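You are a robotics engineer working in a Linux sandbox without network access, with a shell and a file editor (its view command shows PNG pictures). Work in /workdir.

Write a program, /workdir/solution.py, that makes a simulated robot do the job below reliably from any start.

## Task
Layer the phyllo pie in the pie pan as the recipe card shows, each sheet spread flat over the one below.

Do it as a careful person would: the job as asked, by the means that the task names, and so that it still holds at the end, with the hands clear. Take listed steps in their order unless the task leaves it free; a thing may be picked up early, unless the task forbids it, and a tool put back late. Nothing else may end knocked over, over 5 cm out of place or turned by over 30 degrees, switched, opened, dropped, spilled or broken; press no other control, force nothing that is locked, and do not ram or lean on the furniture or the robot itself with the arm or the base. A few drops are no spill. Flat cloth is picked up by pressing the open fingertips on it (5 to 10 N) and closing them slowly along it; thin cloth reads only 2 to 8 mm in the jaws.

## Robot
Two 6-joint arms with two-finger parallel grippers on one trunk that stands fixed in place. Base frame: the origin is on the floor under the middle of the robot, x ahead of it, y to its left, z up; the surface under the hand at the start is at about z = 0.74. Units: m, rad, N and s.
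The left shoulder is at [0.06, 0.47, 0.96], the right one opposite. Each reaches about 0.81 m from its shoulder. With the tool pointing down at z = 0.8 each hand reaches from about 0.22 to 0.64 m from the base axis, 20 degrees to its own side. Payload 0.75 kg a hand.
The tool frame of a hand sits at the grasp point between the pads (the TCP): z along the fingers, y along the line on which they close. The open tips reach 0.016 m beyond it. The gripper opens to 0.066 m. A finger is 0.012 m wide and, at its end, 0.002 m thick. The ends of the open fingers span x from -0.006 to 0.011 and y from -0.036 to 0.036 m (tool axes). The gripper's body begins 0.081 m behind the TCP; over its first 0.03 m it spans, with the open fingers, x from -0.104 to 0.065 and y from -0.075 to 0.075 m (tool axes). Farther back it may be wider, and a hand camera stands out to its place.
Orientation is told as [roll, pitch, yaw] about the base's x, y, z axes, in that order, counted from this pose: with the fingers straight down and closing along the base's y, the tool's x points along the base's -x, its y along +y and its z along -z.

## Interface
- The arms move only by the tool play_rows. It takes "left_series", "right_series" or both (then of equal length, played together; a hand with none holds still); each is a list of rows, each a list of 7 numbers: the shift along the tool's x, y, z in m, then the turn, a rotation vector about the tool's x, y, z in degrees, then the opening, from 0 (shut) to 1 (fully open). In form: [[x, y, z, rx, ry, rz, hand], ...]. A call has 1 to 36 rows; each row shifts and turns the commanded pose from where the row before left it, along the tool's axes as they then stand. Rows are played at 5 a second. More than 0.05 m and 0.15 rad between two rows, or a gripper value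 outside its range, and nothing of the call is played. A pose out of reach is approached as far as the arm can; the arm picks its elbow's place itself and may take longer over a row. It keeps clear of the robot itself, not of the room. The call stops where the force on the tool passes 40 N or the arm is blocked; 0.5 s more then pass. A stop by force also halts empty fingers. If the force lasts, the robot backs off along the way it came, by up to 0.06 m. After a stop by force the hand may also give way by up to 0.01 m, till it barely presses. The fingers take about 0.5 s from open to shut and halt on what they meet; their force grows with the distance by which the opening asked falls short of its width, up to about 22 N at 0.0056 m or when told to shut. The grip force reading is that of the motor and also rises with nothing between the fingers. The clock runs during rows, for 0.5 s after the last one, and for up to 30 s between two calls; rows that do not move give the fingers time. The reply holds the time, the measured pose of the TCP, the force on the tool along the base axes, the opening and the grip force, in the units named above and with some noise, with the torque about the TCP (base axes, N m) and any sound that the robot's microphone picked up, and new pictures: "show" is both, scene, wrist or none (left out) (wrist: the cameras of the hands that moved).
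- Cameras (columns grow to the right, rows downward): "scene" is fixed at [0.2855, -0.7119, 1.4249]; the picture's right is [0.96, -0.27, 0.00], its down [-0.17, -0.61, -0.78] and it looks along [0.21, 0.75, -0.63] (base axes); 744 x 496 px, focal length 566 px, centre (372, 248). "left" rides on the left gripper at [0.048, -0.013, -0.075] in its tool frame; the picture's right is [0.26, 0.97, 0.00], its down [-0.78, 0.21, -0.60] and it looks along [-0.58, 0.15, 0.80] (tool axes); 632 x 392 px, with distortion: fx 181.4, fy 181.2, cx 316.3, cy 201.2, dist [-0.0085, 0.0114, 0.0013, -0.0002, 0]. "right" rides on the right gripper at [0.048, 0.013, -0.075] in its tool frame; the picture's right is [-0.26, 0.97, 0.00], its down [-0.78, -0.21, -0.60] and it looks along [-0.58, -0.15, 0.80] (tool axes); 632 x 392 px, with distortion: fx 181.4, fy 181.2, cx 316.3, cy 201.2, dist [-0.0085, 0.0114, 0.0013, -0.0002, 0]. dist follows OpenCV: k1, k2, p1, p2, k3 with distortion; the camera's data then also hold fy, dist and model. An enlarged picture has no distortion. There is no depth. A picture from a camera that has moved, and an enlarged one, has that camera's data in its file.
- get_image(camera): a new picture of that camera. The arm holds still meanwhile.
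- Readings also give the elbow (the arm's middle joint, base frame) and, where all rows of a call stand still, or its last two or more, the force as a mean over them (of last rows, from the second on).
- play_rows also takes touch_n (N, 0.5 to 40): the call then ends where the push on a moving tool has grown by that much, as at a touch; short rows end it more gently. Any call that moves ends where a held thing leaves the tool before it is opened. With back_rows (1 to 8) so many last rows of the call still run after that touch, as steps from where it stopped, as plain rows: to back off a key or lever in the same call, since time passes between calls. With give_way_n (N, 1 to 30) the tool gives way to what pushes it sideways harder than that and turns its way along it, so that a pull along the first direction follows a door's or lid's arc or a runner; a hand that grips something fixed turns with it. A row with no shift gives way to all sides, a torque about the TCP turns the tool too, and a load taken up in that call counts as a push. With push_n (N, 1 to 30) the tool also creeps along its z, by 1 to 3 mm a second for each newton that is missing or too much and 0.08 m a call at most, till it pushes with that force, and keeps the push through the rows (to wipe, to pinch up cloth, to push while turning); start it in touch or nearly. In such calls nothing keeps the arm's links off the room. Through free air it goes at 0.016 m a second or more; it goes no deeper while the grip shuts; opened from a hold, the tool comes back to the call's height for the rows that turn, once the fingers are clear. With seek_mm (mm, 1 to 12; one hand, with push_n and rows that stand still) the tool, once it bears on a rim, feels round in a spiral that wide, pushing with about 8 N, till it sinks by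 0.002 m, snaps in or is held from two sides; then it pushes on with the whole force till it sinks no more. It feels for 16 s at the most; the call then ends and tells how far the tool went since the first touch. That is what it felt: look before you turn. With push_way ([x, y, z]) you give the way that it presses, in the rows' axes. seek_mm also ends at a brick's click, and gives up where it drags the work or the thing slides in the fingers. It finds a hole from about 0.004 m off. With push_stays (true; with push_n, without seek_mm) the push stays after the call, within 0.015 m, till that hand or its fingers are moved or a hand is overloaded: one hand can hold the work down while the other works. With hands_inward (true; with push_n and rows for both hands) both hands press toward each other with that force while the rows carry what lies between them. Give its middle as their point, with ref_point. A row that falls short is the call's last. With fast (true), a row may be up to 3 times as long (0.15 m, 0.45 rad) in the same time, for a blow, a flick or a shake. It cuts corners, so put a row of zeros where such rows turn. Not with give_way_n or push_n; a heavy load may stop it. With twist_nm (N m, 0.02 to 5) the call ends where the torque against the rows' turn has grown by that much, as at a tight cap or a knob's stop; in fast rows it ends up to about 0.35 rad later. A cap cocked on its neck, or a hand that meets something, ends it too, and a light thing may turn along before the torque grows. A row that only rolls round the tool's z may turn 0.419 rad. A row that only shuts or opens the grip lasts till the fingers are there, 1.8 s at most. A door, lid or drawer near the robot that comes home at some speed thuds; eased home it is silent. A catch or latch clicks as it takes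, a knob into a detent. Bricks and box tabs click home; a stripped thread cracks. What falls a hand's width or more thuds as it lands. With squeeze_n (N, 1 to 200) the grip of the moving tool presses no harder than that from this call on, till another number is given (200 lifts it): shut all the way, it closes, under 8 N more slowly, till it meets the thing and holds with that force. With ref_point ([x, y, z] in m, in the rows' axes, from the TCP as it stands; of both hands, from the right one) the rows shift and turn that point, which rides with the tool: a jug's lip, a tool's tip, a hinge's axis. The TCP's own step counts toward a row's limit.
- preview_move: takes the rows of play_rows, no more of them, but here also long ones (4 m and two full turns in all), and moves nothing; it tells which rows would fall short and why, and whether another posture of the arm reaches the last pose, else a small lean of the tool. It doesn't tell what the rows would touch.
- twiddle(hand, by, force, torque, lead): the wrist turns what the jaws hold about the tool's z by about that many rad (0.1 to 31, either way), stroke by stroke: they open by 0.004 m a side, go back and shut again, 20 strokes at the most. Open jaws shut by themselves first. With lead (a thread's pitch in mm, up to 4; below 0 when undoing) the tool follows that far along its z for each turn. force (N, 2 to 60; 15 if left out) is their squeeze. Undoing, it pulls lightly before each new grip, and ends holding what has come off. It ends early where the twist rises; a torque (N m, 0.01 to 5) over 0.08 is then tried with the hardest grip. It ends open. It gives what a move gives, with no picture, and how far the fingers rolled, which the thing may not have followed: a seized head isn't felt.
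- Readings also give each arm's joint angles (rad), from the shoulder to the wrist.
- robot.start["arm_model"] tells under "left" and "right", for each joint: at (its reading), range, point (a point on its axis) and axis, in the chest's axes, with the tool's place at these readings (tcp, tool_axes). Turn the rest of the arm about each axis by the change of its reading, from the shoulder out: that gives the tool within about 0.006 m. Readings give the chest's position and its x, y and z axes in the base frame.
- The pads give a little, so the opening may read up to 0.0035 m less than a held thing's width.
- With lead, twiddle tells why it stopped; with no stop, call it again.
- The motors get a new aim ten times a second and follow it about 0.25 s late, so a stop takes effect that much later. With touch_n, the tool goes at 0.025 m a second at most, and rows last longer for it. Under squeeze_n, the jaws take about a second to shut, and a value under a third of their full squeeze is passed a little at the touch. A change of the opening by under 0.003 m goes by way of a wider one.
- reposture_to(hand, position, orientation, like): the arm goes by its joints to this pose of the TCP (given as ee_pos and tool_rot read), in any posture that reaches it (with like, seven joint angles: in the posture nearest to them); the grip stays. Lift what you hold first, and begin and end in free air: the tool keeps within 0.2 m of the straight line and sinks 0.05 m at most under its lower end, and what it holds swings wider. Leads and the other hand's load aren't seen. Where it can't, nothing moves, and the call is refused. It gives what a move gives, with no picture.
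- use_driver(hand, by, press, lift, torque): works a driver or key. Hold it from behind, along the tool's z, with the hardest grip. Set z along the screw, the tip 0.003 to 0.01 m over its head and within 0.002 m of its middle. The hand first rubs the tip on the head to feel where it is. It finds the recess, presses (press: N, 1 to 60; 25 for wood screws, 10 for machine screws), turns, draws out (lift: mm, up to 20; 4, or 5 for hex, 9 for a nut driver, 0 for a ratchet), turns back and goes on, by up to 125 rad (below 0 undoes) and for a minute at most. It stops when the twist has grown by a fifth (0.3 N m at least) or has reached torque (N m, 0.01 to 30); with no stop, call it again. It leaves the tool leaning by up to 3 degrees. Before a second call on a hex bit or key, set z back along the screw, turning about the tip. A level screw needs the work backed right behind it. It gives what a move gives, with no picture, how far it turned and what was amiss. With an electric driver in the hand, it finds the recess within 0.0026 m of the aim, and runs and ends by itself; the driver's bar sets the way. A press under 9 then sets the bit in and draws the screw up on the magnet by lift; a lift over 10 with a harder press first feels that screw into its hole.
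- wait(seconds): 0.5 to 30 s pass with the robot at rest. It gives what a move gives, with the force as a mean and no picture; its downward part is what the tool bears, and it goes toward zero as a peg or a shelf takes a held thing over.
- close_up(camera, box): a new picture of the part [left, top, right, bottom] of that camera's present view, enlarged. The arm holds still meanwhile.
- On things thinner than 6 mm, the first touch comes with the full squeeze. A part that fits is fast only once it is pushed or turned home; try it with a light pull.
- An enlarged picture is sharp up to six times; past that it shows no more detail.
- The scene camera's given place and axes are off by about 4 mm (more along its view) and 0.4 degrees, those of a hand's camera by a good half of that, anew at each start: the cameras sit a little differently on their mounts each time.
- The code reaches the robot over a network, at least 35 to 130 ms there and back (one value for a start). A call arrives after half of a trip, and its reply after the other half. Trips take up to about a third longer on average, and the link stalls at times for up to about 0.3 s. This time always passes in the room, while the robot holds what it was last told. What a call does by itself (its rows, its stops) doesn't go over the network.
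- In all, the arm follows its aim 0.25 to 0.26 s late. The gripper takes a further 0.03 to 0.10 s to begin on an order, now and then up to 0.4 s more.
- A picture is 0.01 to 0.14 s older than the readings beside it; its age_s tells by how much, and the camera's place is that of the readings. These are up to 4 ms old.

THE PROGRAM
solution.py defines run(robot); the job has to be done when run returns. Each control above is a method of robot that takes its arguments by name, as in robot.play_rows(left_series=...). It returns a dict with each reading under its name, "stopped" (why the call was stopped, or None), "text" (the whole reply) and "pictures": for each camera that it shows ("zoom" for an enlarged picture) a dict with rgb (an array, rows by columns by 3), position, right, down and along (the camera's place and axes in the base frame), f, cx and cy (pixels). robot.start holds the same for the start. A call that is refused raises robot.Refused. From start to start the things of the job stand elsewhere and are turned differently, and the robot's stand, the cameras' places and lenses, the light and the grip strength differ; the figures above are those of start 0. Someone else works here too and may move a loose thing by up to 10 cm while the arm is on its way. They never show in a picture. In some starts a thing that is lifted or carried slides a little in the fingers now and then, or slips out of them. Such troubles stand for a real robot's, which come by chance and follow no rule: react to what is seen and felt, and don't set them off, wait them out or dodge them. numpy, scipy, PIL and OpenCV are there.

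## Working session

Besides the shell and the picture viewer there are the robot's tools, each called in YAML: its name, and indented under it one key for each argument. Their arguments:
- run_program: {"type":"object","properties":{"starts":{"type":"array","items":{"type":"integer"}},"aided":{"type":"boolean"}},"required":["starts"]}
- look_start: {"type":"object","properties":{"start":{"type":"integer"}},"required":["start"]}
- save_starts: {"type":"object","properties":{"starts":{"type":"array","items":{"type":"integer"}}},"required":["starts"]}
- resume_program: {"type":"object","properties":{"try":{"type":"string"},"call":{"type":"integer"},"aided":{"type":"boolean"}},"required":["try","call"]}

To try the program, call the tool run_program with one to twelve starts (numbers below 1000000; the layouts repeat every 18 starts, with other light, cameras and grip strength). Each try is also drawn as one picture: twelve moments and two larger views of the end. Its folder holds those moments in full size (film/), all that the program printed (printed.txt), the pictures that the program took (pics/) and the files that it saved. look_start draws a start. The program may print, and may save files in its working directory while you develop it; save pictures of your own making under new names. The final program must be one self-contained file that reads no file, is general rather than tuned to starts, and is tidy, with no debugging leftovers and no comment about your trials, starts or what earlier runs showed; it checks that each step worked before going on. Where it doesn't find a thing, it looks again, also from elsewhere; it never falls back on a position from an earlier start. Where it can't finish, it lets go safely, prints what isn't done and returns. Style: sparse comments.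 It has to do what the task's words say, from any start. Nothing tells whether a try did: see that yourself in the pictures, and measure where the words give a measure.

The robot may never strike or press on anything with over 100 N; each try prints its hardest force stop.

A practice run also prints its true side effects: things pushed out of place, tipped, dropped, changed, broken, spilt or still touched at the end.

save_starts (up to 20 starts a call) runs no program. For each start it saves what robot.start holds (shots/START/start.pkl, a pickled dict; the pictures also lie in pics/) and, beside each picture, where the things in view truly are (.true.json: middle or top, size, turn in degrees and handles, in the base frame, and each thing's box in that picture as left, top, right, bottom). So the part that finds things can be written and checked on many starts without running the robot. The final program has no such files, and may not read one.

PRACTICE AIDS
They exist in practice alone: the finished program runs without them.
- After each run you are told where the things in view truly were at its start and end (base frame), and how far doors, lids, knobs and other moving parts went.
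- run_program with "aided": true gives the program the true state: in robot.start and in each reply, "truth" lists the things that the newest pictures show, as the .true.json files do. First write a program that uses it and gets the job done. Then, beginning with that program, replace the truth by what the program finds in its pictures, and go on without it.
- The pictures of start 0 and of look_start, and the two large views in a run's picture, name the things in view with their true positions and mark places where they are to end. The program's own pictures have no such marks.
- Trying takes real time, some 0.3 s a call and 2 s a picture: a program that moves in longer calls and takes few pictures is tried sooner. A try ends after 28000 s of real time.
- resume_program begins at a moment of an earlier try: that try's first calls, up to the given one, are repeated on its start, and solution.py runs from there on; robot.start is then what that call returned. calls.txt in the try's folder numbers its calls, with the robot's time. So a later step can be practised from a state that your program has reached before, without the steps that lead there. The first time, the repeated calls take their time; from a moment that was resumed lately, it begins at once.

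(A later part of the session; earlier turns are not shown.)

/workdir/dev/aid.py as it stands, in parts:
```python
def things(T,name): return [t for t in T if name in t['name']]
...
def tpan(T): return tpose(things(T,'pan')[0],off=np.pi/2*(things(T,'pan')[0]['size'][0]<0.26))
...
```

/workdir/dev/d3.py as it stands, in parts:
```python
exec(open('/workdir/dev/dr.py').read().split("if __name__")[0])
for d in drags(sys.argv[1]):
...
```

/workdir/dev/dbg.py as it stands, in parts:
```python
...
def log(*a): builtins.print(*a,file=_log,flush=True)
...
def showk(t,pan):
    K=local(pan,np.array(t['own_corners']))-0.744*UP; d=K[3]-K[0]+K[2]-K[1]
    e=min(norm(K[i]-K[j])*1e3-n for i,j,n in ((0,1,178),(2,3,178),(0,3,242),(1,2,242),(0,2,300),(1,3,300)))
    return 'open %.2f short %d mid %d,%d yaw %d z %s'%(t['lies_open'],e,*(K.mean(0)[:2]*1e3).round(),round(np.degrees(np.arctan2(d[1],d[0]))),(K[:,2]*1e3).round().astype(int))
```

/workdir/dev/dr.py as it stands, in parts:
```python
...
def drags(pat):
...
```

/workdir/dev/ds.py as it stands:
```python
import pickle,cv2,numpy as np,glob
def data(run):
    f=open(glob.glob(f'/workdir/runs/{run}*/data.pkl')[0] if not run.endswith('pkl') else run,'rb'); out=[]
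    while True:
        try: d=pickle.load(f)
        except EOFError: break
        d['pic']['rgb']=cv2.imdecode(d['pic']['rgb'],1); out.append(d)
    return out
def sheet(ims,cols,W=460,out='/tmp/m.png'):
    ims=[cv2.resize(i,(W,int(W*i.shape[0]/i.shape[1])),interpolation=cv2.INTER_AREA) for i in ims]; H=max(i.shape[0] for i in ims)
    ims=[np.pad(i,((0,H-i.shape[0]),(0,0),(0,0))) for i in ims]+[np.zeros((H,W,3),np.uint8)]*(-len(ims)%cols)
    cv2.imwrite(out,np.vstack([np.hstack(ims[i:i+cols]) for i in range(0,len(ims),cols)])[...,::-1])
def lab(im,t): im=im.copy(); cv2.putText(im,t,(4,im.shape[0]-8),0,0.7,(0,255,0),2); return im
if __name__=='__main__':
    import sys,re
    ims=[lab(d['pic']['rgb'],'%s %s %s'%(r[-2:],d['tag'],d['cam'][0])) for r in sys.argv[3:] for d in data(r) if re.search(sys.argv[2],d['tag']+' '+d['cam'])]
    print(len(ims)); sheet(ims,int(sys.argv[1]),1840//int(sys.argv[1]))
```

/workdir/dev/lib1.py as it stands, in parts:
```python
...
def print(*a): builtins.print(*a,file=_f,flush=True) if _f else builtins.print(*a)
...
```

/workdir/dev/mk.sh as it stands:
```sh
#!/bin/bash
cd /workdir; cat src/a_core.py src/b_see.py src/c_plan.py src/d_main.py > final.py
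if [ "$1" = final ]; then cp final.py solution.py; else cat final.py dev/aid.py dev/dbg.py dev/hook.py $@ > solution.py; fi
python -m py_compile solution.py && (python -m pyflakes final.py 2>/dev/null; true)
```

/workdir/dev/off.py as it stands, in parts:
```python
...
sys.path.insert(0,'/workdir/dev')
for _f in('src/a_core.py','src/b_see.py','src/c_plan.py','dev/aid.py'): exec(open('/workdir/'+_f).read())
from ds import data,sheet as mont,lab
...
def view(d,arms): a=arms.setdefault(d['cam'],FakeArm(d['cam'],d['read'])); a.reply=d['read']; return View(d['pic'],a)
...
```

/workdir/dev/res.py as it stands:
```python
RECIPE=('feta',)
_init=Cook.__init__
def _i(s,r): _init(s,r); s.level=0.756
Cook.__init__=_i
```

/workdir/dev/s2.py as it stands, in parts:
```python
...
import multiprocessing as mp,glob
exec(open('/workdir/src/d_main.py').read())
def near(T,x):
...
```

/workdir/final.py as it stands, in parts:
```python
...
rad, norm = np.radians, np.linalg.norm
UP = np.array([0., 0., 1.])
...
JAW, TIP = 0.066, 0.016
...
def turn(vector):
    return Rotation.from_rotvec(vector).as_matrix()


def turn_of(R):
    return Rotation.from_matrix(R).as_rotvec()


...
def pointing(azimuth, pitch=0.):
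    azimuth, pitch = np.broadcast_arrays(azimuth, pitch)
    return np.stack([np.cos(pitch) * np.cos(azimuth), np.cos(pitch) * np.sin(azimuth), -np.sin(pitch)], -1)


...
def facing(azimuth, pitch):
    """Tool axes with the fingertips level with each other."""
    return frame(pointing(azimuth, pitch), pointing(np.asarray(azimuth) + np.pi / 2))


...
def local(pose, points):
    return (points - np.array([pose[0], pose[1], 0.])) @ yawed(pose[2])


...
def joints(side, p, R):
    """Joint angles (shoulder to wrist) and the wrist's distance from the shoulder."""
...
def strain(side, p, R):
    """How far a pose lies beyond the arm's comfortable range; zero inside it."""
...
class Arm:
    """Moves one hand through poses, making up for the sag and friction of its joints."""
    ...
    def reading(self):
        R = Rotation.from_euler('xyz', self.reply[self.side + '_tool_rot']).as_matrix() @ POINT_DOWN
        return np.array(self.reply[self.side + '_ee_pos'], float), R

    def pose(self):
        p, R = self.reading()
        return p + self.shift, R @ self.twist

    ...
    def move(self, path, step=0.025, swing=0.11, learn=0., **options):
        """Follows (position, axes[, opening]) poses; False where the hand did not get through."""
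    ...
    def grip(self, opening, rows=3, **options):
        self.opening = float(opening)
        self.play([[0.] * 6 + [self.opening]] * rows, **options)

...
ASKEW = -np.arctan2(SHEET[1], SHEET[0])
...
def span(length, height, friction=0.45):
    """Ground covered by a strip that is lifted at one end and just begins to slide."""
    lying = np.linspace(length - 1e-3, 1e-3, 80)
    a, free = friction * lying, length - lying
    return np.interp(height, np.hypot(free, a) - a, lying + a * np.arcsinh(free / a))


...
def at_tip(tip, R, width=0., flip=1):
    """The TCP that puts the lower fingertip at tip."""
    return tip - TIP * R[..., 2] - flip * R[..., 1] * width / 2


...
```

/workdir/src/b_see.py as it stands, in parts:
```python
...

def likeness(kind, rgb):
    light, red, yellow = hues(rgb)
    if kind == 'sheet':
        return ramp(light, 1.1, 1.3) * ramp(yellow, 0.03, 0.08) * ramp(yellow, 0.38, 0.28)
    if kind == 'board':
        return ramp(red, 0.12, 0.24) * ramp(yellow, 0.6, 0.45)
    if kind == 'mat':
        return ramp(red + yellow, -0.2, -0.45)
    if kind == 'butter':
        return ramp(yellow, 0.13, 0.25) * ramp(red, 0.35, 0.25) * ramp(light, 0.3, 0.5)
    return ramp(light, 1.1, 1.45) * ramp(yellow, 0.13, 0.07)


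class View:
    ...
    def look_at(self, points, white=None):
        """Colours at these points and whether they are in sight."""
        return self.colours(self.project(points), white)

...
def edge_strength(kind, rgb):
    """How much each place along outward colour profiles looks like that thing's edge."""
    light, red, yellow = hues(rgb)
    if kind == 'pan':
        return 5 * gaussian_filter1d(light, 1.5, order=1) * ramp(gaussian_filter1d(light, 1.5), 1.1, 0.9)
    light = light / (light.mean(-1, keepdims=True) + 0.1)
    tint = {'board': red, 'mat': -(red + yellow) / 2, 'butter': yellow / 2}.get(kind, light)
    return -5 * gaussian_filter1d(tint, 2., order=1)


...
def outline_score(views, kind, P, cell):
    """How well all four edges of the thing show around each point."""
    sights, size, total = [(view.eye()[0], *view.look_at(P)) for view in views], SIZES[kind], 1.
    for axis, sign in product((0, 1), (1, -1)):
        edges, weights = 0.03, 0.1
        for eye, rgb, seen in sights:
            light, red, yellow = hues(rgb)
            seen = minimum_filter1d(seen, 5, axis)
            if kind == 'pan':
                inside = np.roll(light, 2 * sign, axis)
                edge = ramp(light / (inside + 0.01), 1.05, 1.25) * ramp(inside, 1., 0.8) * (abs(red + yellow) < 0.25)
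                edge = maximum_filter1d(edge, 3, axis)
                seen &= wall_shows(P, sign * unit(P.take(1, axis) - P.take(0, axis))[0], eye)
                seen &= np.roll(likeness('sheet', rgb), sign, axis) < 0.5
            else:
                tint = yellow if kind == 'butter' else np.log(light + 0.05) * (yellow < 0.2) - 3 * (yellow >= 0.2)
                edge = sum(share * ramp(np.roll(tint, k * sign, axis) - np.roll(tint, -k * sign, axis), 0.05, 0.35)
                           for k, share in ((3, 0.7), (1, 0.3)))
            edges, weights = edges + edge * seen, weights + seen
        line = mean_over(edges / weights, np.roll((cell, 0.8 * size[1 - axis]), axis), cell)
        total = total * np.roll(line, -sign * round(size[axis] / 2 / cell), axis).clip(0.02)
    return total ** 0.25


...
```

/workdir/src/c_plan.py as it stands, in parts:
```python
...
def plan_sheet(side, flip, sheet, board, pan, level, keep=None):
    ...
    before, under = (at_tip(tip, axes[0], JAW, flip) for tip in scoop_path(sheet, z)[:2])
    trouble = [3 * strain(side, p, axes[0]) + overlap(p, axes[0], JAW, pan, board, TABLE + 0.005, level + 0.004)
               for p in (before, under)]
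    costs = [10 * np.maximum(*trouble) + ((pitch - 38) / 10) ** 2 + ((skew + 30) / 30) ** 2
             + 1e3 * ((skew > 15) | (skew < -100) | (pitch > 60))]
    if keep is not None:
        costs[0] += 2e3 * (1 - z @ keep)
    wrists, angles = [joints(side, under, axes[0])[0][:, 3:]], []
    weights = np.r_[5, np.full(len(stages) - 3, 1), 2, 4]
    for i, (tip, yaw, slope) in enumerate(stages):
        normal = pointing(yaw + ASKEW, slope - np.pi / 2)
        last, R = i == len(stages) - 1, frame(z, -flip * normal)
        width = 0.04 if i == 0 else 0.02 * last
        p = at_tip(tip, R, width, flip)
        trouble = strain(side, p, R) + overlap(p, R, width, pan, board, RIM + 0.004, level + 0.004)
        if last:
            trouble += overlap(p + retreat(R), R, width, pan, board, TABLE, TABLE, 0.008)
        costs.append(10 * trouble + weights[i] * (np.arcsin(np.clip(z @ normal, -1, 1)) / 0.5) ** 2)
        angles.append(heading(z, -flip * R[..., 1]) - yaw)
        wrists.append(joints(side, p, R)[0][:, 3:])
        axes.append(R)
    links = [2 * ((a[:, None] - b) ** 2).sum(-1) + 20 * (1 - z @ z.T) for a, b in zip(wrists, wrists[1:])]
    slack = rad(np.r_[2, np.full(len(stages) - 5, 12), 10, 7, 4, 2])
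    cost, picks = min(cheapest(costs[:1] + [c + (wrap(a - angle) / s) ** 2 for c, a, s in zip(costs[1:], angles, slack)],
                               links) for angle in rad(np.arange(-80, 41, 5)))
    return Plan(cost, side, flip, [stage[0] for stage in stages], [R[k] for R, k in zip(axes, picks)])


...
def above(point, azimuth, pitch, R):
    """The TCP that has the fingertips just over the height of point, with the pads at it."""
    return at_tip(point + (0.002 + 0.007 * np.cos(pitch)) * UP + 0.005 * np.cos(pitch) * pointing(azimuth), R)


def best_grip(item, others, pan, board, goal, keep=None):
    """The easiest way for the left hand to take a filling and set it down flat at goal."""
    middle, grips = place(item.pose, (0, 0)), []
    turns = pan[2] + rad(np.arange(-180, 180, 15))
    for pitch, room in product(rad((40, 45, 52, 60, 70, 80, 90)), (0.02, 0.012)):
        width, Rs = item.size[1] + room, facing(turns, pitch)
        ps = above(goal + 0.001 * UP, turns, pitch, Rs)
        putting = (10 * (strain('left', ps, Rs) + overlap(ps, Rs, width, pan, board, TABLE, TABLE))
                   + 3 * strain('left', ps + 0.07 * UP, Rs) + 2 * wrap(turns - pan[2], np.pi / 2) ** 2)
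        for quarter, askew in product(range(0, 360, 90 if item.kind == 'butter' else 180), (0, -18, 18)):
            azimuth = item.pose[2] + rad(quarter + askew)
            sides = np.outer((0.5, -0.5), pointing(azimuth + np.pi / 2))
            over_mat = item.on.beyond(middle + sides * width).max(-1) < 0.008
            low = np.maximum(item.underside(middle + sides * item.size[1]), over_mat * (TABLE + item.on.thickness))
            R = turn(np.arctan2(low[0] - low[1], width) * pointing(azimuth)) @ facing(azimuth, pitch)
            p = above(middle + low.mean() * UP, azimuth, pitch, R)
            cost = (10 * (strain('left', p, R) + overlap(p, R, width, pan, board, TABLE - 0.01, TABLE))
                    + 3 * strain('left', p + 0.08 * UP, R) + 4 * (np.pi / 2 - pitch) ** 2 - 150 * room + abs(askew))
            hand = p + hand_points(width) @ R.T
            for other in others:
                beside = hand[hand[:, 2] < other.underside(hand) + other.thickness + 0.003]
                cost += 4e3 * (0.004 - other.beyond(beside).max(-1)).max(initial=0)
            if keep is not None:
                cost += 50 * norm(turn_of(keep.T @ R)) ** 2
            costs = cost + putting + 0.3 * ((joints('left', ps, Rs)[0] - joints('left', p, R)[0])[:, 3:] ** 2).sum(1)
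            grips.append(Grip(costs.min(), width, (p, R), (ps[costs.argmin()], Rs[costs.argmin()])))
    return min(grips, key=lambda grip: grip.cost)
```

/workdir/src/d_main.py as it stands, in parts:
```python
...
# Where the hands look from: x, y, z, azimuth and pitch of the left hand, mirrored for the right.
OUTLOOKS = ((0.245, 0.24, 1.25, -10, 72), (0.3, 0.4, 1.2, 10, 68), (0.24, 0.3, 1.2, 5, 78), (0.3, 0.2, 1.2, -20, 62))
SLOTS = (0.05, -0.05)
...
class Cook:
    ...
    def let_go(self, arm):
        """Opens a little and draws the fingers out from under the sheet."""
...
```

```bash
cd /workdir && python - <<'EOF'
p='src/b_see.py'; s=open(p).read()
s=s.replace("""    light = light / (light.mean(-1, keepdims=True) + 0.1)
    tint = {'board': red, 'mat': -(red + yellow) / 2, 'butter': yellow / 2}.get(kind, light)
""","""    light = light / (light.mean(-1, keepdims=True) + 0.1)
    tint = {'board': red, 'mat': -(red + yellow) / 2, 'butter': gold(rgb) / 2}.get(kind, light)
""")
s=s.replace("tint = yellow if kind == 'butter' else np.log","tint = gold(rgb) if kind == 'butter' else np.log")
s=s.replace('''def likeness(kind, rgb):''','''def gold(rgb):
    return 1.4 * rgb[..., 1] - rgb[..., 2]


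def likeness(kind, rgb):''')
open(p,'w').write(s)
EOF
python dev/t13.py 2>&1 | tail -22; cat dev/t10.py; cat > dev/t14.py <<'EOF'
exec(open('/workdir/dev/off.py').read())
d=[x for x in data('025_start44') if x['cam']=='left' and 'survey' in x['tag']][0]; arms={}; v=view(d,arms); p0,R0=v.arm.reading()
for o in [(0.245,0.24,1.25,-10,72),(0.3,0.3,1.25,-10,74),(0.24,0.33,1.2,-15,74),(0.27,0.17,1.27,0,72),(0.3,0.22,1.2,-10,76),(0.22,0.28,1.3,-15,68),(0.33,0.3,1.22,-20,76),(0.26,0.2,1.3,-5,68)]:
    p,R=np.array(o[:3]),facing(rad(o[3]),rad(o[4])); v.fix=np.r_[turn_of(R@R0.T),p-p0]
    xs=np.arange(0.1,0.9,0.01); out=[]
    for y in(-0.1,0.1,0.3,0.5):
        seen=v.look_at(np.c_[xs,xs*0+y,xs*0+0.75][None])[1][0]; out.append('%.2f-%.2f'%(xs[seen].min(),xs[seen].max()))
    print(o,'strain %.1f'%strain('left',p,R),np.degrees(joints('left',p,R)[0]).round(),out)
EOF
python dev/t14.py
```

```text
   0.65 [410. 130.] (0.9, array([412.3, 130.8,   0. ])) [148.   5.  59.] [254.2 223.   99.5]
   0.51 [358.4 192.5] (0.85, array([361.7, 190.6, -41.8])) [162.  -3.  23.] [254.8 244.8 160.1]
  sup [(0.8, '7,0,3'), (0.84, '5,0,1')]
07survey white [162.6 150.9 124.6] 5,3,1
   0.64 [410. 130.] (0.91, array([412.3, 130.8,   0. ])) [152.   3.  59.] [254.3 229.4 102.8]
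   0.49 [358.4 192.5] (0.85, array([361.7, 190.6, -41.8])) [166.  -6.  22.] [254.7 251.1 165.1]
  sup [(0.87, '7,0,2'), (0.84, '5,-1,1')]
08survey white [162.6 150.9 124.6] 5,3,1
   0.63 [410. 130.] (0.9, array([410.8, 130.8,   0. ])) [146.   5.  59.] [251.4 220.8  98.9]
   0.51 [358.4 192.5] (0.84, array([361.7, 190.6, -41.8])) [160.  -2.  22.] [254.6 242.1 158.7]
  sup [(0.84, '6,0,2'), (0.87, '5,-1,1')]
12survey white [162.6 150.9 124.6] 3,2,1
   0.54 [358.4 192.5] (0.85, array([360.4, 191.3,  41.8])) [162.  -3.  24.] [254.7 244.9 158.6]
  sup [(0.73, '5,0,-0')]
12survey white [162.6 150.9 124.6] 3,1,1
  sup []
12survey white [162.6 150.9 124.6] 2,1,1
   0.66 [355.5 189.7] (0.87, array([359.8, 188.9, -41.8])) [150.   1.  30.] [246.4 226.  136.7]
  sup [(0.84, '4,-1,1')]
12survey white [162.6 150.9 124.6] 3,0,1
   0.54 [361.2 189.7] (0.65, array([362.3, 189.6,  41.8])) [162.  -3.  27.] [254.4 244.6 153.6]
  sup [(0.68, '3,0,0')]
exec(open('/workdir/dev/off.py').read())
import multiprocessing as mp
def tw(P,st): a=np.degrees([heading(R[:,2],-P.flip*R[:,1])-s[1] for R,s in zip(P.axes[1:],st)]); return a[0],wrap(a-a[0],360)
def one(n):
    T=layout(n); pan,board=tpan(T),tboard(T); out=[]
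    S=sorted([tsheet(t) for t in things(T,'sheet')],key=lambda s:-local(board,place(s,(0,0)))[1]); 
    for i in (0,2):
        s=np.r_[place(board,(-0.019,0.035-0.035*i))[:2],board[2]]; lv=PAN_FLOOR+0.012*i; t=time.time()
        PP=sorted((plan_sheet(a,f,s,board,pan,lv) for a in SIDE for f in(1,-1)),key=lambda p:p.cost); st=drag_path(s,CORNER+(0.018,-0.016),pan,lv); P=PP[0]; a0,a=tw(P,st)
        out.append('%2d/%d %s a%4.0f mid %3.0f..%2.0f end %s | %s%+d %3.0f'%(n,i,pinfo(P,s[2]),a0,a.min(),a.max(),a[-3:].round().astype(int),PP[1].side[0],PP[1].flip,PP[1].cost))
    return '\n'.join(out)+' %.1fs'%(time.time()-t)
if __name__=='__main__':
    with mp.Pool(2) as p:
        for x in p.imap(one,range(18)): print(x)
(0.245, 0.24, 1.25, -10, 72) strain 0.0 [ 60. -10.  64. -15. 113.  43.] ['0.28-0.77', '0.26-0.71', '0.24-0.66', '0.23-0.76']
(0.3, 0.3, 1.25, -10, 74) strain 0.0 [ 41. -11.  65.  -9. 112.  27.] ['0.32-0.81', '0.30-0.77', '0.28-0.67', '0.27-0.76']
(0.24, 0.33, 1.2, -15, 74) strain 0.0 [ 45. -28.  90.  -8. 103.  27.] ['0.23-0.69', '0.22-0.65', '0.22-0.57', '0.22-0.68']
(0.27, 0.17, 1.27, 0, 72) strain 5.3 [ 64.  16.  25. -21. 129.  49.] ['0.35-0.86', '0.29-0.78', '0.24-0.68', '0.19-0.75']
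(0.3, 0.22, 1.2, -10, 76) strain 0.0 [ 51.  -4.  68. -10. 105.  38.] ['0.29-0.70', '0.27-0.67', '0.26-0.63', '0.25-0.73']
(0.22, 0.28, 1.3, -15, 68) strain 0.5 [ 63. -14.  57. -19. 120.  36.] ['0.27-0.86', '0.26-0.78', '0.26-0.75', '0.27-0.89']
(0.33, 0.3, 1.22, -20, 76) strain 0.0 [ 34.  -9.  70.  -4. 106.  13.] ['0.26-0.69', '0.28-0.69', '0.30-0.67', '0.32-0.82']
(0.26, 0.2, 1.3, -5, 68) strain 5.1 [ 65.  10.  26. -25. 129.  41.] ['0.36-0.89', '0.32-0.86', '0.29-0.77', '0.26-0.86']
```

```bash
cd /workdir && python - <<'EOF'
p='src/d_main.py'; s=open(p).read()
s=s.replace("OUTLOOKS = ((0.245, 0.24, 1.25, -10, 72), (0.3, 0.4, 1.2, 10, 68), (0.24, 0.3, 1.2, 5, 78), (0.3, 0.2, 1.2, -20, 62))",
"OUTLOOKS = ((0.245, 0.24, 1.25, -10, 72), (0.22, 0.29, 1.29, -15, 68), (0.24, 0.33, 1.2, -15, 74),\n            (0.33, 0.3, 1.22, -20, 76))")
open(p,'w').write(s)
p='src/c_plan.py'; s=open(p).read()
s=s.replace("ps = above(goal + 0.001 * UP, turns, pitch, Rs)","ps = above(goal + 0.006 * UP, turns, pitch, Rs)")
open(p,'w').write(s)
EOF
python dev/t10.py > /tmp/old.txt; python - <<'EOF'
p='/workdir/src/c_plan.py'; s=open(p).read()
s=s.replace("weights = np.r_[5, np.full(len(stages) - 3, 1), 2, 4]","weights = np.r_[5, np.full(len(stages) - 5, 1), 2, 3, 5, 8]")
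s=s.replace("""for a, b in zip(wrists, wrists[1:])]
""","""for a, b in zip(wrists, wrists[1:])]
    links[0] *= 0.6
""")
open(p,'w').write(s)
EOF
python dev/t10.py > /tmp/new.txt; paste <(cut -c1-44 /tmp/old.txt) <(cut -c6-110 /tmp/new.txt)
```

```text
 0/0 r+1 c  7 s14,45 g6,45 e22,40 a  -4 mid 	r+1 c  8 s14,45 g6,45 e22,40 a  -4 mid  -5.. 1 end [-3 -2 -1] | r-1   8
 0/2 r+1 c  4 s-10,40 g-2,40 e14,35 a  -9 mi	r+1 c  4 s-10,40 g-2,40 e14,35 a  -9 mid  -3.. 4 end [ 1 -3 -2] | r-1   8 1.2s
 1/0 l+1 c 17 s-34,58 g-58,51 e-50,51 a -52 	l+1 c 16 s-34,58 g-66,51 e-58,40 a -58 mid  -6.. 2 end [-1 -1 -3] | r+1  41
 1/2 l+1 c  7 s-74,40 g-82,35 e-74,30 a -74 	l+1 c  7 s-74,40 g-82,35 e-74,30 a -74 mid  -5.. 3 end [ 1  0 -2] | r+1  59 1.2s
 2/0 r+1 c  5 s6,35 g6,30 e30,40 a  -0 mid  	r+1 c  6 s6,35 g6,30 e30,40 a  -0 mid  -3.. 2 end [-1  0  0] | r-1   6
 2/2 r+1 c  3 s-18,35 g-18,35 e6,40 a -21 mi	r+1 c  4 s-26,35 g-18,35 e6,35 a -21 mid  -2.. 8 end [0 1 3] | r-1   5 1.2s
 3/0 r+1 c  7 s-10,40 g-10,40 e-26,40 a -15 	r+1 c  7 s-18,40 g-10,40 e-26,40 a -15 mid  -1.. 7 end [ 3 -1 -1] | r-1   8
 3/2 r+1 c  8 s-18,40 g-10,45 e-26,35 a -16 	r+1 c  8 s-18,40 g-10,45 e-26,30 a -16 mid  -1.. 8 end [-1  0  2] | r-1   9 1.2s
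 4/0 l+1 c 12 s-66,51 g-74,45 e-82,40 a -65 	l+1 c 12 s-66,51 g-74,45 e-82,40 a -65 mid  -1.. 7 end [ 2  1 -1] | r+1  26
 4/2 l+1 c 10 s-66,40 g-74,40 e-82,40 a -66 	l+1 c 10 s-66,40 g-74,40 e-82,40 a -66 mid   0.. 8 end [3 2 0] | r+1  21 1.2s
 5/0 r+1 c 26 s-82,58 g-2,73 e-18,40 a -21 m	r+1 c 25 s-82,58 g-2,73 e-18,40 a -21 mid  -2.. 6 end [-1  0  1] | l+1  81
 5/2 r+1 c 34 s-82,58 g-10,73 e-26,35 a -24 	r+1 c 32 s-82,58 g-2,73 e-18,35 a -21 mid  -2.. 6 end [-1  0  1] | r-1 141 1.2s
 6/0 r+1 c 17 s14,35 g6,30 e54,65 a  -0 mid 	r+1 c 26 s14,35 g22,30 e62,58 a  14 mid  -2.. 3 end [2 2 0] | r-1  31
 6/2 l+1 c 13 s-50,40 g-66,30 e-42,40 a -62 	l+1 c 13 s-50,40 g-66,30 e-42,40 a -62 mid  -0.. 4 end [3 2 1] | l-1  18 1.2s
 7/0 r+1 c 20 s-58,45 g-10,45 e-10,65 a -16 	r+1 c 24 s-58,45 g-10,40 e-10,65 a -15 mid  -1..10 end [0 1 1] | l+1  41
 7/2 r+1 c 14 s-2,51 g-2,45 e-10,58 a -10 mi	r+1 c 19 s-10,51 g-2,45 e-10,58 a -10 mid  -1.. 6 end [ 0  1 -1] | r-1  38 1.2s
 8/0 r+1 c  4 s-18,35 g-10,35 e-10,40 a -15 	r+1 c  4 s-18,35 g-10,35 e-10,40 a -15 mid  -2.. 6 end [ 2 -2 -1] | r-1   5
 8/2 r+1 c  4 s-18,40 g-10,40 e-10,35 a -15 	r+1 c  4 s-18,35 g-10,35 e-10,30 a -15 mid  -3.. 6 end [-3 -1  0] | r-1   4 1.3s
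 9/0 l-1 c  8 s-2,51 g-10,45 e6,45 a -16 mid	l-1 c  9 s-2,51 g-10,45 e6,40 a -16 mid  -0.. 5 end [2 2 4] | r+1  10
 9/2 l+1 c  7 s-66,40 g-74,40 e-58,35 a -66 	l+1 c  7 s-66,40 g-74,40 e-58,35 a -66 mid  -2.. 4 end [3 2 1] | r+1   9 1.2s
10/0 l-1 c  5 s-2,35 g6,30 e22,40 a  -0 mid 	l-1 c  6 s-10,40 g6,30 e22,40 a  -0 mid  -1.. 5 end [0 1 1] | l+1  11
10/2 l+1 c  6 s-58,35 g-58,35 e-50,45 a -54 	l+1 c  7 s-58,35 g-58,35 e-50,40 a -54 mid  -3.. 4 end [-1 -2 -3] | l-1   8 1.3s
11/0 r+1 c  8 s-2,35 g-2,30 e-10,40 a  -7 mi	r+1 c  8 s-10,35 g-2,30 e-10,40 a  -7 mid   0..10 end [1 2 2] | r-1   8
11/2 r+1 c 11 s-10,40 g-2,40 e-10,35 a  -9 m	r+1 c 11 s-10,40 g-2,40 e-10,35 a  -9 mid   0..11 end [3 4 6] | r-1  11 1.3s
12/0 l-1 c 22 s6,51 g-34,51 e-18,73 a -35 mi	l-1 c 31 s6,51 g-34,51 e-18,73 a -35 mid  -4.. 5 end [1 1 0] | r+1  49
12/2 l+1 c  7 s-66,40 g-82,30 e-66,25 a -75 	l+1 c  6 s-66,40 g-82,30 e-66,25 a -75 mid  -3.. 5 end [-3  3  0] | l-1  25 1.3s
13/0 l-1 c 13 s-18,58 g-10,40 e-26,51 a -15 	l-1 c 15 s-18,58 g-10,40 e-26,51 a -15 mid  -1.. 6 end [0 1 1] | l+1  16
13/2 l+1 c 13 s-66,45 g-74,45 e-90,30 a -65 	l+1 c 13 s-66,45 g-74,45 e-90,30 a -65 mid  -3..11 end [3 2 0] | l-1  39 1.2s
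14/0 l-1 c  8 s-18,51 g-10,40 e-10,45 a -15 	l-1 c  9 s-18,51 g-10,40 e-10,40 a -15 mid  -1.. 9 end [0 1 2] | l+1  11
14/2 l+1 c  9 s-50,40 g-50,45 e-50,40 a -47 	l+1 c  9 s-58,45 g-66,40 e-66,35 a -60 mid  -3.. 8 end [3 1 1] | l-1  22 1.2s
15/0 l+1 c 16 s-82,51 g-82,45 e-98,45 a -71 	l+1 c 17 s-82,51 g-90,40 e-106,40 a -79 mid  -1.. 6 end [ 0 -1  0] | r+1  54
15/2 r+1 c 43 s-66,51 g14,45 e6,45 a   2 mid	r+1 c 40 s-66,51 g14,45 e6,45 a   2 mid   0..10 end [1 5 8] | r-1 151 1.2s
16/0 l+1 c  9 s-82,40 g-82,35 e-82,40 a -74 	l+1 c 10 s-82,40 g-82,35 e-82,40 a -74 mid  -1.. 3 end [ 1 -1 -1] | r+1  25
16/2 l+1 c  9 s-66,45 g-66,40 e-66,45 a -60 	l+1 c  9 s-66,45 g-82,45 e-74,30 a -71 mid  -1.. 5 end [4 2 1] | r+1  19 1.3s
17/0 r+1 c  5 s-34,45 g-34,40 e-34,51 a -34 	r+1 c  7 s-34,45 g-34,40 e-34,51 a -34 mid  -2.. 4 end [0 0 0] | r-1  22
17/2 r+1 c  5 s-42,45 g-34,40 e-34,51 a -34 	r+1 c  7 s-42,45 g-34,40 e-34,51 a -34 mid  -2.. 4 end [0 0 0] | r-1  24 1.2s
```

```bash
cd /workdir && sed -n 20,30p runs/025_start48/calls.txt | cut -c1-150; python - <<'EOF'
import sys; sys.argv=['x']
exec(open('/workdir/dev/dr.py').read().split("if __name__")[0])
d=drags('025_start48')[0]; pan=tpan(d['T']); P=d['plan']
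open('/workdir/dev/res.py','w').write('''
PANP=np.array(%r); AX=np.array(%r)
def _run(robot):
    arm=Arm(robot,'left'); arm.opening=0.; p,R=arm.pose(); tip=p+TIP*R[:,2]; e=pointing(PANP[2]+ASKEW); L=0.276
    def show(t):
        T=things(robot.get_image(camera='right').get('truth',[]),'sheet'); s=max(T,key=lambda t:t['centre'][1])
        log(t,showk(s,PANP),((local(PANP,np.array(s['own_corners']))-0.744*UP)*1e3).round().astype(int).tolist())
    def at(h,pull=0.):
        Rk=AX[-1 if h<0.04 else -2 if h<0.06 else -3 if h<0.09 else -4 if h<0.11 else -5]; Rk=Rk@AX[-1].T@R
        return at_tip(tip+(span(L,0.026)-span(L,h)-pull)*e+(h-0.026)*UP,Rk),Rk
    show('start')
    for H in (0.12,0.16):
        arm.move([at(h) for h in (0.05,0.08,0.1,H)],step=0.012,swing=0.07); show('up')
        arm.move([at(h) for h in (0.1,0.08,0.05,0.026)],step=0.012,swing=0.07); show('down')
    c=Cook.__new__(Cook); c.let_go(arm); show('free')
'''%(pan.tolist(),np.array(P.axes).tolist()))
EOF
dev/mk.sh dev/res.py
```

```text
20 28.6 s get_image
21 32.5 s play_rows
22 32.6 s get_image
23 35.4 s play_rows
24 35.5 s get_image
25 36.9 s play_rows
26 37.0 s get_image
27 38.9 s play_rows
28 39.0 s get_image
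29 41.2 s play_rows
30 41.3 s get_image
```

resume_program:
  try: "025_start48"
  call: 25
  aided: true

```text
start 48: the program ran to its end; ended at 55 s after 12 calls; force stops 0; side effects: none; picture: runs/026_start48/film.png
truly, at the start (base frame, m): half phyllo sheet middle [0.41, -0.205, 0.77], its own corners [[0.315, -0.09, 0.763], [0.271, -0.262, 0.763], [0.505, -0.321, 0.77], [0.549, -0.149, 0.77]], 100% lying open; half phyllo sheet middle [0.418, -0.171, 0.77], its own corners [[0.324, -0.056, 0.762], [0.28, -0.228, 0.763], [0.514, -0.287, 0.771], [0.558, -0.115, 0.77]], 100% lying open; half phyllo sheet middle [0.427, -0.137, 0.77], its own corners [[0.332, -0.022, 0.762], [0.288, -0.194, 0.764], [0.523, -0.254, 0.771], [0.566, -0.081, 0.77]], 100% lying open; butter pat middle [0.361, 0.54, 0.753], turned -16.0 degrees; butter pat middle [0.265, 0.289, 0.745], turned -98.0 degrees; feta slice middle [0.438, 0.557, 0.753], turned 153.0 degrees; feta slice middle [0.423, 0.345, 0.751], turned -144.0 degrees; pie pan middle [0.4, 0.123, 0.752], turned 90.0 degrees; dough board middle [0.438, -0.176, 0.755], turned -104.0 degrees; filling board middle [0.398, 0.458, 0.744], turned -76.0 degrees; recipe card middle [0.726, 0.161, 0.873], turned -84.0 degrees
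truly, at the end (base frame, m): half phyllo sheet middle [0.41, -0.205, 0.77], its own corners [[0.315, -0.089, 0.763], [0.271, -0.262, 0.763], [0.506, -0.321, 0.77], [0.549, -0.149, 0.77]], 100% lying open; half phyllo sheet middle [0.418, -0.17, 0.77], its own corners [[0.323, -0.056, 0.76], [0.28, -0.228, 0.764], [0.515, -0.286, 0.771], [0.557, -0.113, 0.77]], 100% lying open; half phyllo sheet middle [0.351, 0.112, 0.749], its own corners [[0.263, 0.213, 0.747], [0.261, 0.036, 0.744], [0.436, 0.011, 0.769], [0.479, 0.175, 0.744]], 85% lying open; butter pat middle [0.361, 0.54, 0.753], turned -16.0 degrees; butter pat middle [0.265, 0.289, 0.745], turned -98.0 degrees; feta slice middle [0.438, 0.557, 0.753], turned 153.0 degrees; feta slice middle [0.423, 0.345, 0.751], turned -144.0 degrees; pie pan middle [0.4, 0.123, 0.752], turned 90.0 degrees; filling board middle [0.398, 0.458, 0.744], turned -76.0 degrees; dough board middle [0.438, -0.176, 0.755], turned -104.0 degrees
```

```bash
cd /workdir && cat runs/026_start48/log.txt; python dev/ds.py 3 '.' 026_start48
```

```text
start open 0.74 short -100 mid 18,26 yaw 17 z [48 18  0 37] [[-108, 72, 48], [-16, -69, 18], [119, -30, 0], [77, 131, 37]]
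up open 0.53 short -145 mid -4,-45 yaw -6 z [140  51  46   0] [[-62, 37, 140], [-77, -114, 51], [19, -111, 46], [103, 8, 0]]
down open 0.79 short -64 mid -35,-18 yaw -8 z [47  1 23  0] [[-109, 72, 47], [-139, -83, 1], [34, -115, 23], [74, 55, 0]]
up open 0.51 short -93 mid -12,-20 yaw -15 z [181  58  22   1] [[-30, 14, 181], [-143, -13, 58], [13, -111, 22], [112, 31, 1]]
down open 0.80 short -65 mid -34,-19 yaw -8 z [48  0 26  0] [[-109, 71, 48], [-139, -83, 0], [35, -113, 26], [79, 50, 0]]
free open 0.85 short -63 mid -40,-14 yaw -9 z [ 3  0 25  0] [[-137, 90, 3], [-139, -87, 0], [36, -112, 25], [79, 52, 0]]
end t 54
6
```

View /tmp/m.png

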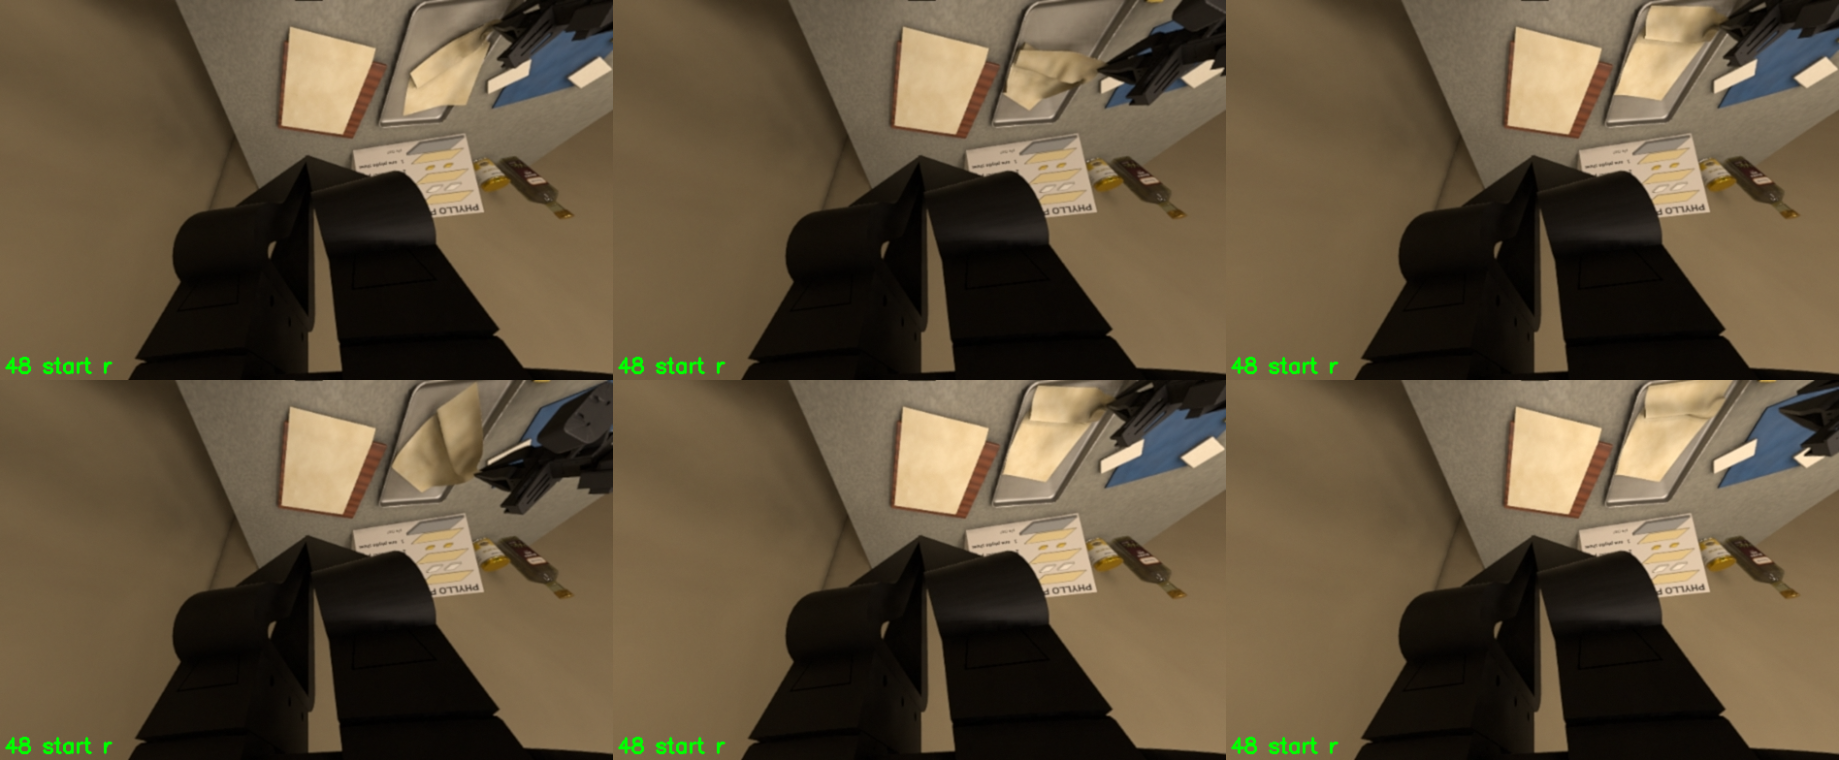

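```bash
cd /workdir && python - <<'EOF'
import sys; sys.argv=['x']
exec(open('/workdir/dev/dr.py').read().split("if __name__")[0])
d=drags('025_start48')[0]; pan=tpan(d['T']); P=d['plan']
open('/workdir/dev/res.py','w').write('''
PANP=np.array(%r); AX=np.array(%r); TIPS=np.array(%r)
def _run(robot):
    arm=Arm(robot,'left'); arm.opening=0.; p,R=arm.pose(); tip=p+TIP*R[:,2]
    def show(t):
        rep=robot.close_up(camera='right',box=[270,0,520,155]); T=things(robot.get_image(camera='right').get('truth',[]),'sheet'); s=max(T,key=lambda t:t['centre'][1])
        log(t,((local(PANP,np.array(s['own_corners']))-0.744*UP)*1e3).round().astype(int).tolist(),s['lies_open'])
    show('start')
    for k in np.arange(8.5,13.1,0.5):
        i,j=int(np.floor(k)),int(np.ceil(k)); Rk=AX[i+1]@turn(turn_of(AX[i+1].T@AX[j+1])/2)@AX[9].T@R
        arm.move([(at_tip((TIPS[i]+TIPS[j])/2-TIPS[8]+tip,Rk),Rk)],step=0.012,swing=0.07); show(k)
'''%(pan.tolist(),np.array(P.axes).tolist(),np.array(P.tips).tolist()))
EOF
dev/mk.sh dev/res.py
```

```text
(no output)
```

resume_program:
  try: "025_start48"
  call: 21
  aided: true

```text
start 48: the program ran to its end; ended at 45 s after 32 calls; force stops 0; side effects: pie sheet is still touched; picture: runs/027_start48/film.png
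truly, at the start (base frame, m): half phyllo sheet middle [0.41, -0.205, 0.77], its own corners [[0.315, -0.09, 0.763], [0.271, -0.262, 0.763], [0.505, -0.321, 0.77], [0.549, -0.149, 0.77]], 100% lying open; half phyllo sheet middle [0.418, -0.171, 0.77], its own corners [[0.324, -0.056, 0.762], [0.28, -0.228, 0.763], [0.514, -0.287, 0.771], [0.558, -0.115, 0.77]], 100% lying open; half phyllo sheet middle [0.427, -0.137, 0.77], its own corners [[0.332, -0.022, 0.762], [0.288, -0.194, 0.764], [0.523, -0.254, 0.771], [0.566, -0.081, 0.77]], 100% lying open; butter pat middle [0.361, 0.54, 0.753], turned -16.0 degrees; butter pat middle [0.265, 0.289, 0.745], turned -98.0 degrees; feta slice middle [0.438, 0.557, 0.753], turned 153.0 degrees; feta slice middle [0.423, 0.345, 0.751], turned -144.0 degrees; pie pan middle [0.4, 0.123, 0.752], turned 90.0 degrees; dough board middle [0.438, -0.176, 0.755], turned -104.0 degrees; filling board middle [0.398, 0.458, 0.744], turned -76.0 degrees; recipe card middle [0.726, 0.161, 0.873], turned -84.0 degrees
truly, at the end (base frame, m): half phyllo sheet middle [0.41, -0.205, 0.77], its own corners [[0.315, -0.089, 0.763], [0.271, -0.262, 0.763], [0.506, -0.321, 0.77], [0.549, -0.149, 0.77]], 100% lying open; half phyllo sheet middle [0.418, -0.17, 0.77], its own corners [[0.323, -0.056, 0.76], [0.28, -0.228, 0.764], [0.515, -0.286, 0.771], [0.557, -0.113, 0.77]], 100% lying open; half phyllo sheet middle [0.394, 0.116, 0.748], its own corners [[0.297, 0.193, 0.797], [0.268, 0.037, 0.744], [0.51, 0.022, 0.744], [0.518, 0.2, 0.744]], 100% lying open; butter pat middle [0.361, 0.54, 0.753], turned -16.0 degrees; butter pat middle [0.265, 0.289, 0.745], turned -98.0 degrees; feta slice middle [0.438, 0.557, 0.753], turned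 153.0 degrees; feta slice middle [0.423, 0.345, 0.751], turned -144.0 degrees; pie pan middle [0.4, 0.123, 0.752], turned 90.0 degrees; filling board middle [0.398, 0.458, 0.744], turned -76.0 degrees; dough board middle [0.438, -0.176, 0.755], turned -104.0 degrees; recipe card middle [0.726, 0.161, 0.873], turned -84.0 degrees
```

```bash
cd /workdir && cat runs/027_start48/log.txt; python dev/ds.py 4 'zoom' 027_start48
```

```text
start [[-8, 28, 141], [-65, -99, 31], [173, -112, 12], [166, 65, 18]] 0.83
8.5 [[-11, 27, 150], [-90, -84, 37], [141, -97, 14], [141, 81, 15]] 0.73
9.0 [[-17, 27, 148], [-98, -82, 36], [136, -96, 0], [138, 82, 0]] 0.72
9.5 [[-21, 31, 144], [-100, -80, 31], [135, -96, 0], [137, 82, 0]] 0.74
10.0 [[-25, 35, 140], [-101, -79, 28], [135, -96, 0], [137, 82, 0]] 0.77
10.5 [[-35, 41, 129], [-101, -66, 3], [137, -95, 0], [136, 83, 0]] 0.83
11.0 [[-45, 47, 118], [-92, -79, 2], [142, -68, 19], [120, 106, 0]] 0.85
11.5 [[-61, 54, 103], [-97, -89, 5], [141, -72, 15], [118, 103, 0]] 0.9
12.0 [[-73, 60, 89], [-111, -85, 0], [130, -86, 0], [117, 91, 0]] 0.93
12.5 [[-88, 64, 72], [-128, -85, 0], [112, -108, 13], [126, 66, 0]] 0.99
13.0 [[-103, 70, 53], [-132, -86, 0], [110, -101, 0], [118, 77, 0]] 1.0
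end t 44
11
```

View /tmp/m.png

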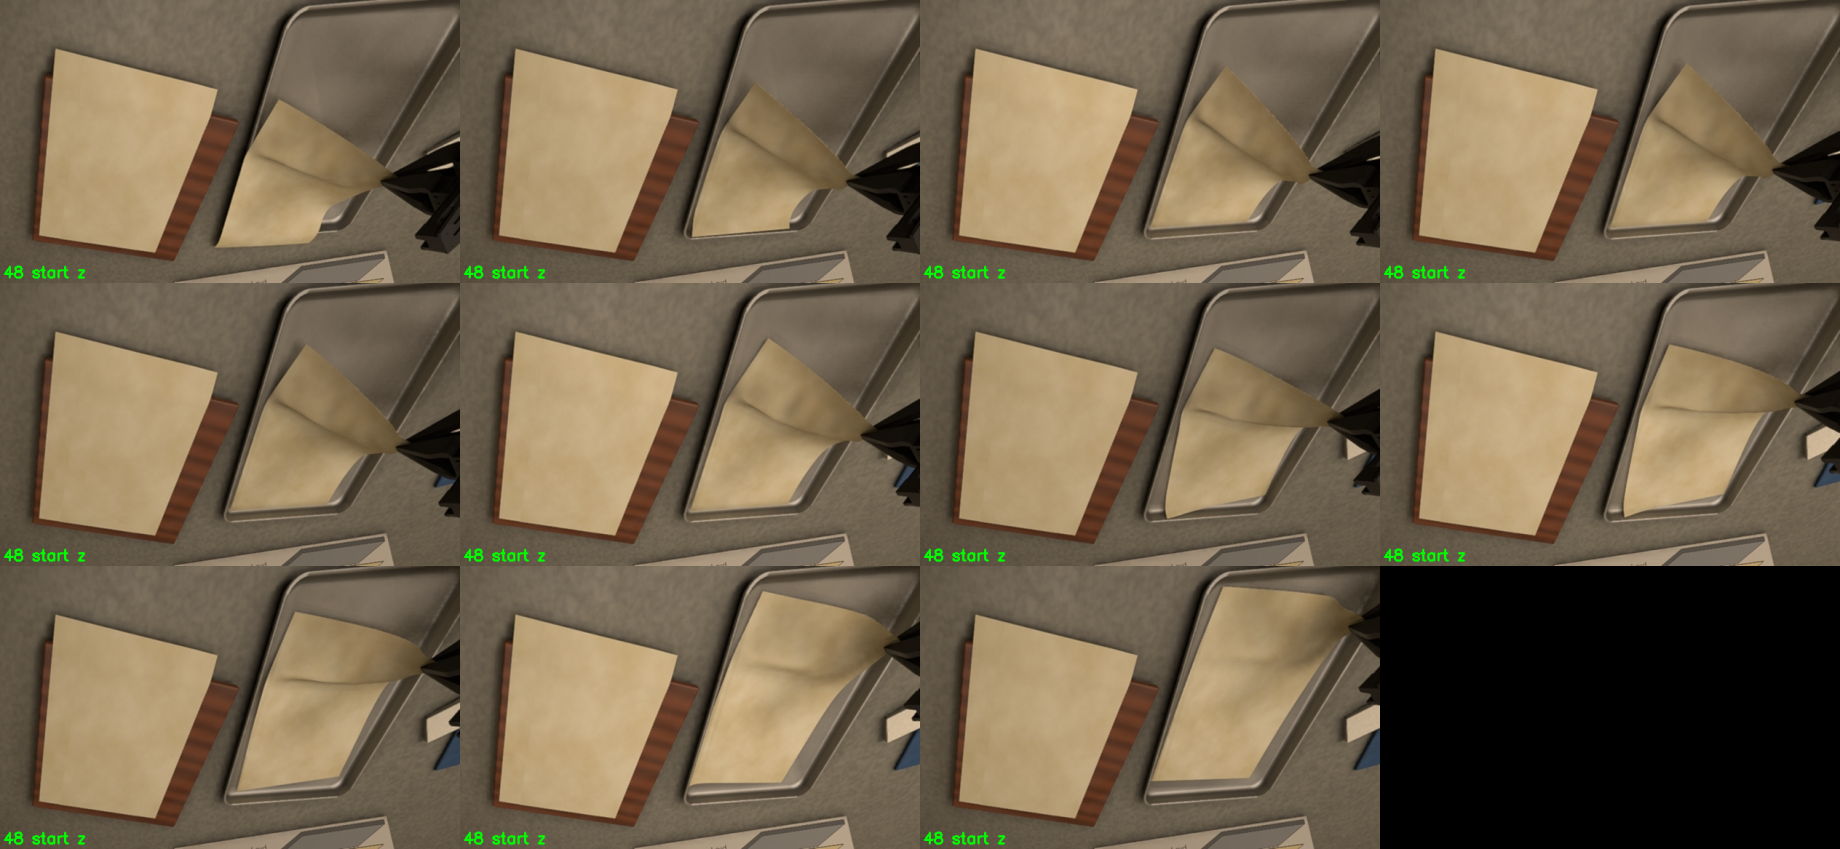

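```bash
cd /workdir && python - <<'EOF'
s=open('/workdir/dev/res.py').read()
s=s[:s.index("    def show(t):")]+'''    def show(t,n=5):
        out=[]
        for _ in range(n):
            T=things(robot.get_image(camera='right').get('truth',[]),'sheet'); s=max(T,key=lambda t:t['centre'][1]); K=((local(PANP,np.array(s['own_corners']))-0.744*UP)*1e3).round().astype(int)
            out.append('%d,%d/%d,%d'%(*K[1,:2],*K[2,:2])); time.sleep(0.3)
        log(t,' '.join(out),s['lies_open'],'w %.1f gf %.0f'%(arm.width*1e3,arm.reply['left_grasp_force']))
    import time
    if SQ: arm.grip(0,2,squeeze_n=SQ)
    show('start')
    for k in (10,11,12,13):
        Rk=AX[k+1]@AX[9].T@R
        arm.move([(at_tip(TIPS[k]-TIPS[8]+tip-0.01*UP,Rk),Rk)],step=0.012,swing=0.07); show(k)
SQ=0
'''
open('/workdir/dev/res.py','w').write(s)
EOF
dev/mk.sh dev/res.py
```

```text
(no output)
```

resume_program:
  try: "025_start48"
  call: 21
  aided: true

```text
start 48: the program ran to its end; ended at 48 s after 29 calls; force stops 0; side effects: pie sheet is still touched; picture: runs/028_start48/film.png
truly, at the start (base frame, m): half phyllo sheet middle [0.41, -0.205, 0.77], its own corners [[0.315, -0.09, 0.763], [0.271, -0.262, 0.763], [0.505, -0.321, 0.77], [0.549, -0.149, 0.77]], 100% lying open; half phyllo sheet middle [0.418, -0.171, 0.77], its own corners [[0.324, -0.056, 0.762], [0.28, -0.228, 0.763], [0.514, -0.287, 0.771], [0.558, -0.115, 0.77]], 100% lying open; half phyllo sheet middle [0.427, -0.137, 0.77], its own corners [[0.332, -0.022, 0.762], [0.288, -0.194, 0.764], [0.523, -0.254, 0.771], [0.566, -0.081, 0.77]], 100% lying open; butter pat middle [0.361, 0.54, 0.753], turned -16.0 degrees; butter pat middle [0.265, 0.289, 0.745], turned -98.0 degrees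; feta slice middle [0.438, 0.557, 0.753], turned 153.0 degrees; feta slice middle [0.423, 0.345, 0.751], turned -144.0 degrees; pie pan middle [0.4, 0.123, 0.752], turned 90.0 degrees; dough board middle [0.438, -0.176, 0.755], turned -104.0 degrees; filling board middle [0.398, 0.458, 0.744], turned -76.0 degrees; recipe card middle [0.726, 0.161, 0.873], turned -84.0 degrees
truly, at the end (base frame, m): half phyllo sheet middle [0.41, -0.205, 0.77], its own corners [[0.315, -0.089, 0.763], [0.271, -0.262, 0.763], [0.506, -0.321, 0.77], [0.549, -0.149, 0.77]], 100% lying open; half phyllo sheet middle [0.418, -0.17, 0.77], its own corners [[0.323, -0.056, 0.76], [0.28, -0.228, 0.764], [0.515, -0.286, 0.771], [0.557, -0.113, 0.77]], 100% lying open; half phyllo sheet middle [0.403, 0.143, 0.752], its own corners [[0.297, 0.191, 0.786], [0.342, 0.035, 0.744], [0.532, 0.085, 0.744], [0.491, 0.242, 0.778]], 85% lying open; butter pat middle [0.361, 0.54, 0.753], turned -16.0 degrees; butter pat middle [0.265, 0.289, 0.745], turned -98.0 degrees; feta slice middle [0.438, 0.557, 0.753], turned 153.0 degrees; feta slice middle [0.423, 0.345, 0.751], turned -144.0 degrees; pie pan middle [0.4, 0.123, 0.752], turned 90.0 degrees; filling board middle [0.398, 0.458, 0.744], turned -76.0 degrees; dough board middle [0.438, -0.176, 0.755], turned -104.0 degrees; recipe card middle [0.726, 0.161, 0.873], turned -84.0 degrees
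```

```bash
cd /workdir && cat runs/028_start48/log.txt; sed -i 's/^SQ=0/SQ=5/' dev/res.py; dev/mk.sh dev/res.py
```

```text
start -65,-100/171,-118 -66,-98/163,-101 -66,-98/162,-94 -66,-97/162,-94 -66,-98/162,-94 0.77 w 1.4 gf 33
10 -74,-101/155,-90 -74,-102/155,-90 -74,-102/155,-90 -74,-102/155,-90 -74,-102/155,-90 0.81 w 1.4 gf 33
11 -71,-99/162,-60 -70,-99/162,-59 -70,-99/162,-59 -70,-99/162,-59 -70,-99/162,-58 0.87 w 1.4 gf 33
12 -44,-102/145,-12 -43,-101/145,-12 -43,-101/145,-12 -43,-101/145,-12 -43,-101/145,-12 0.79 w 1.4 gf 33
13 -56,-88/132,-38 -57,-88/132,-38 -57,-88/132,-38 -57,-88/132,-38 -58,-88/132,-38 0.85 w 1.4 gf 33
end t 47
```

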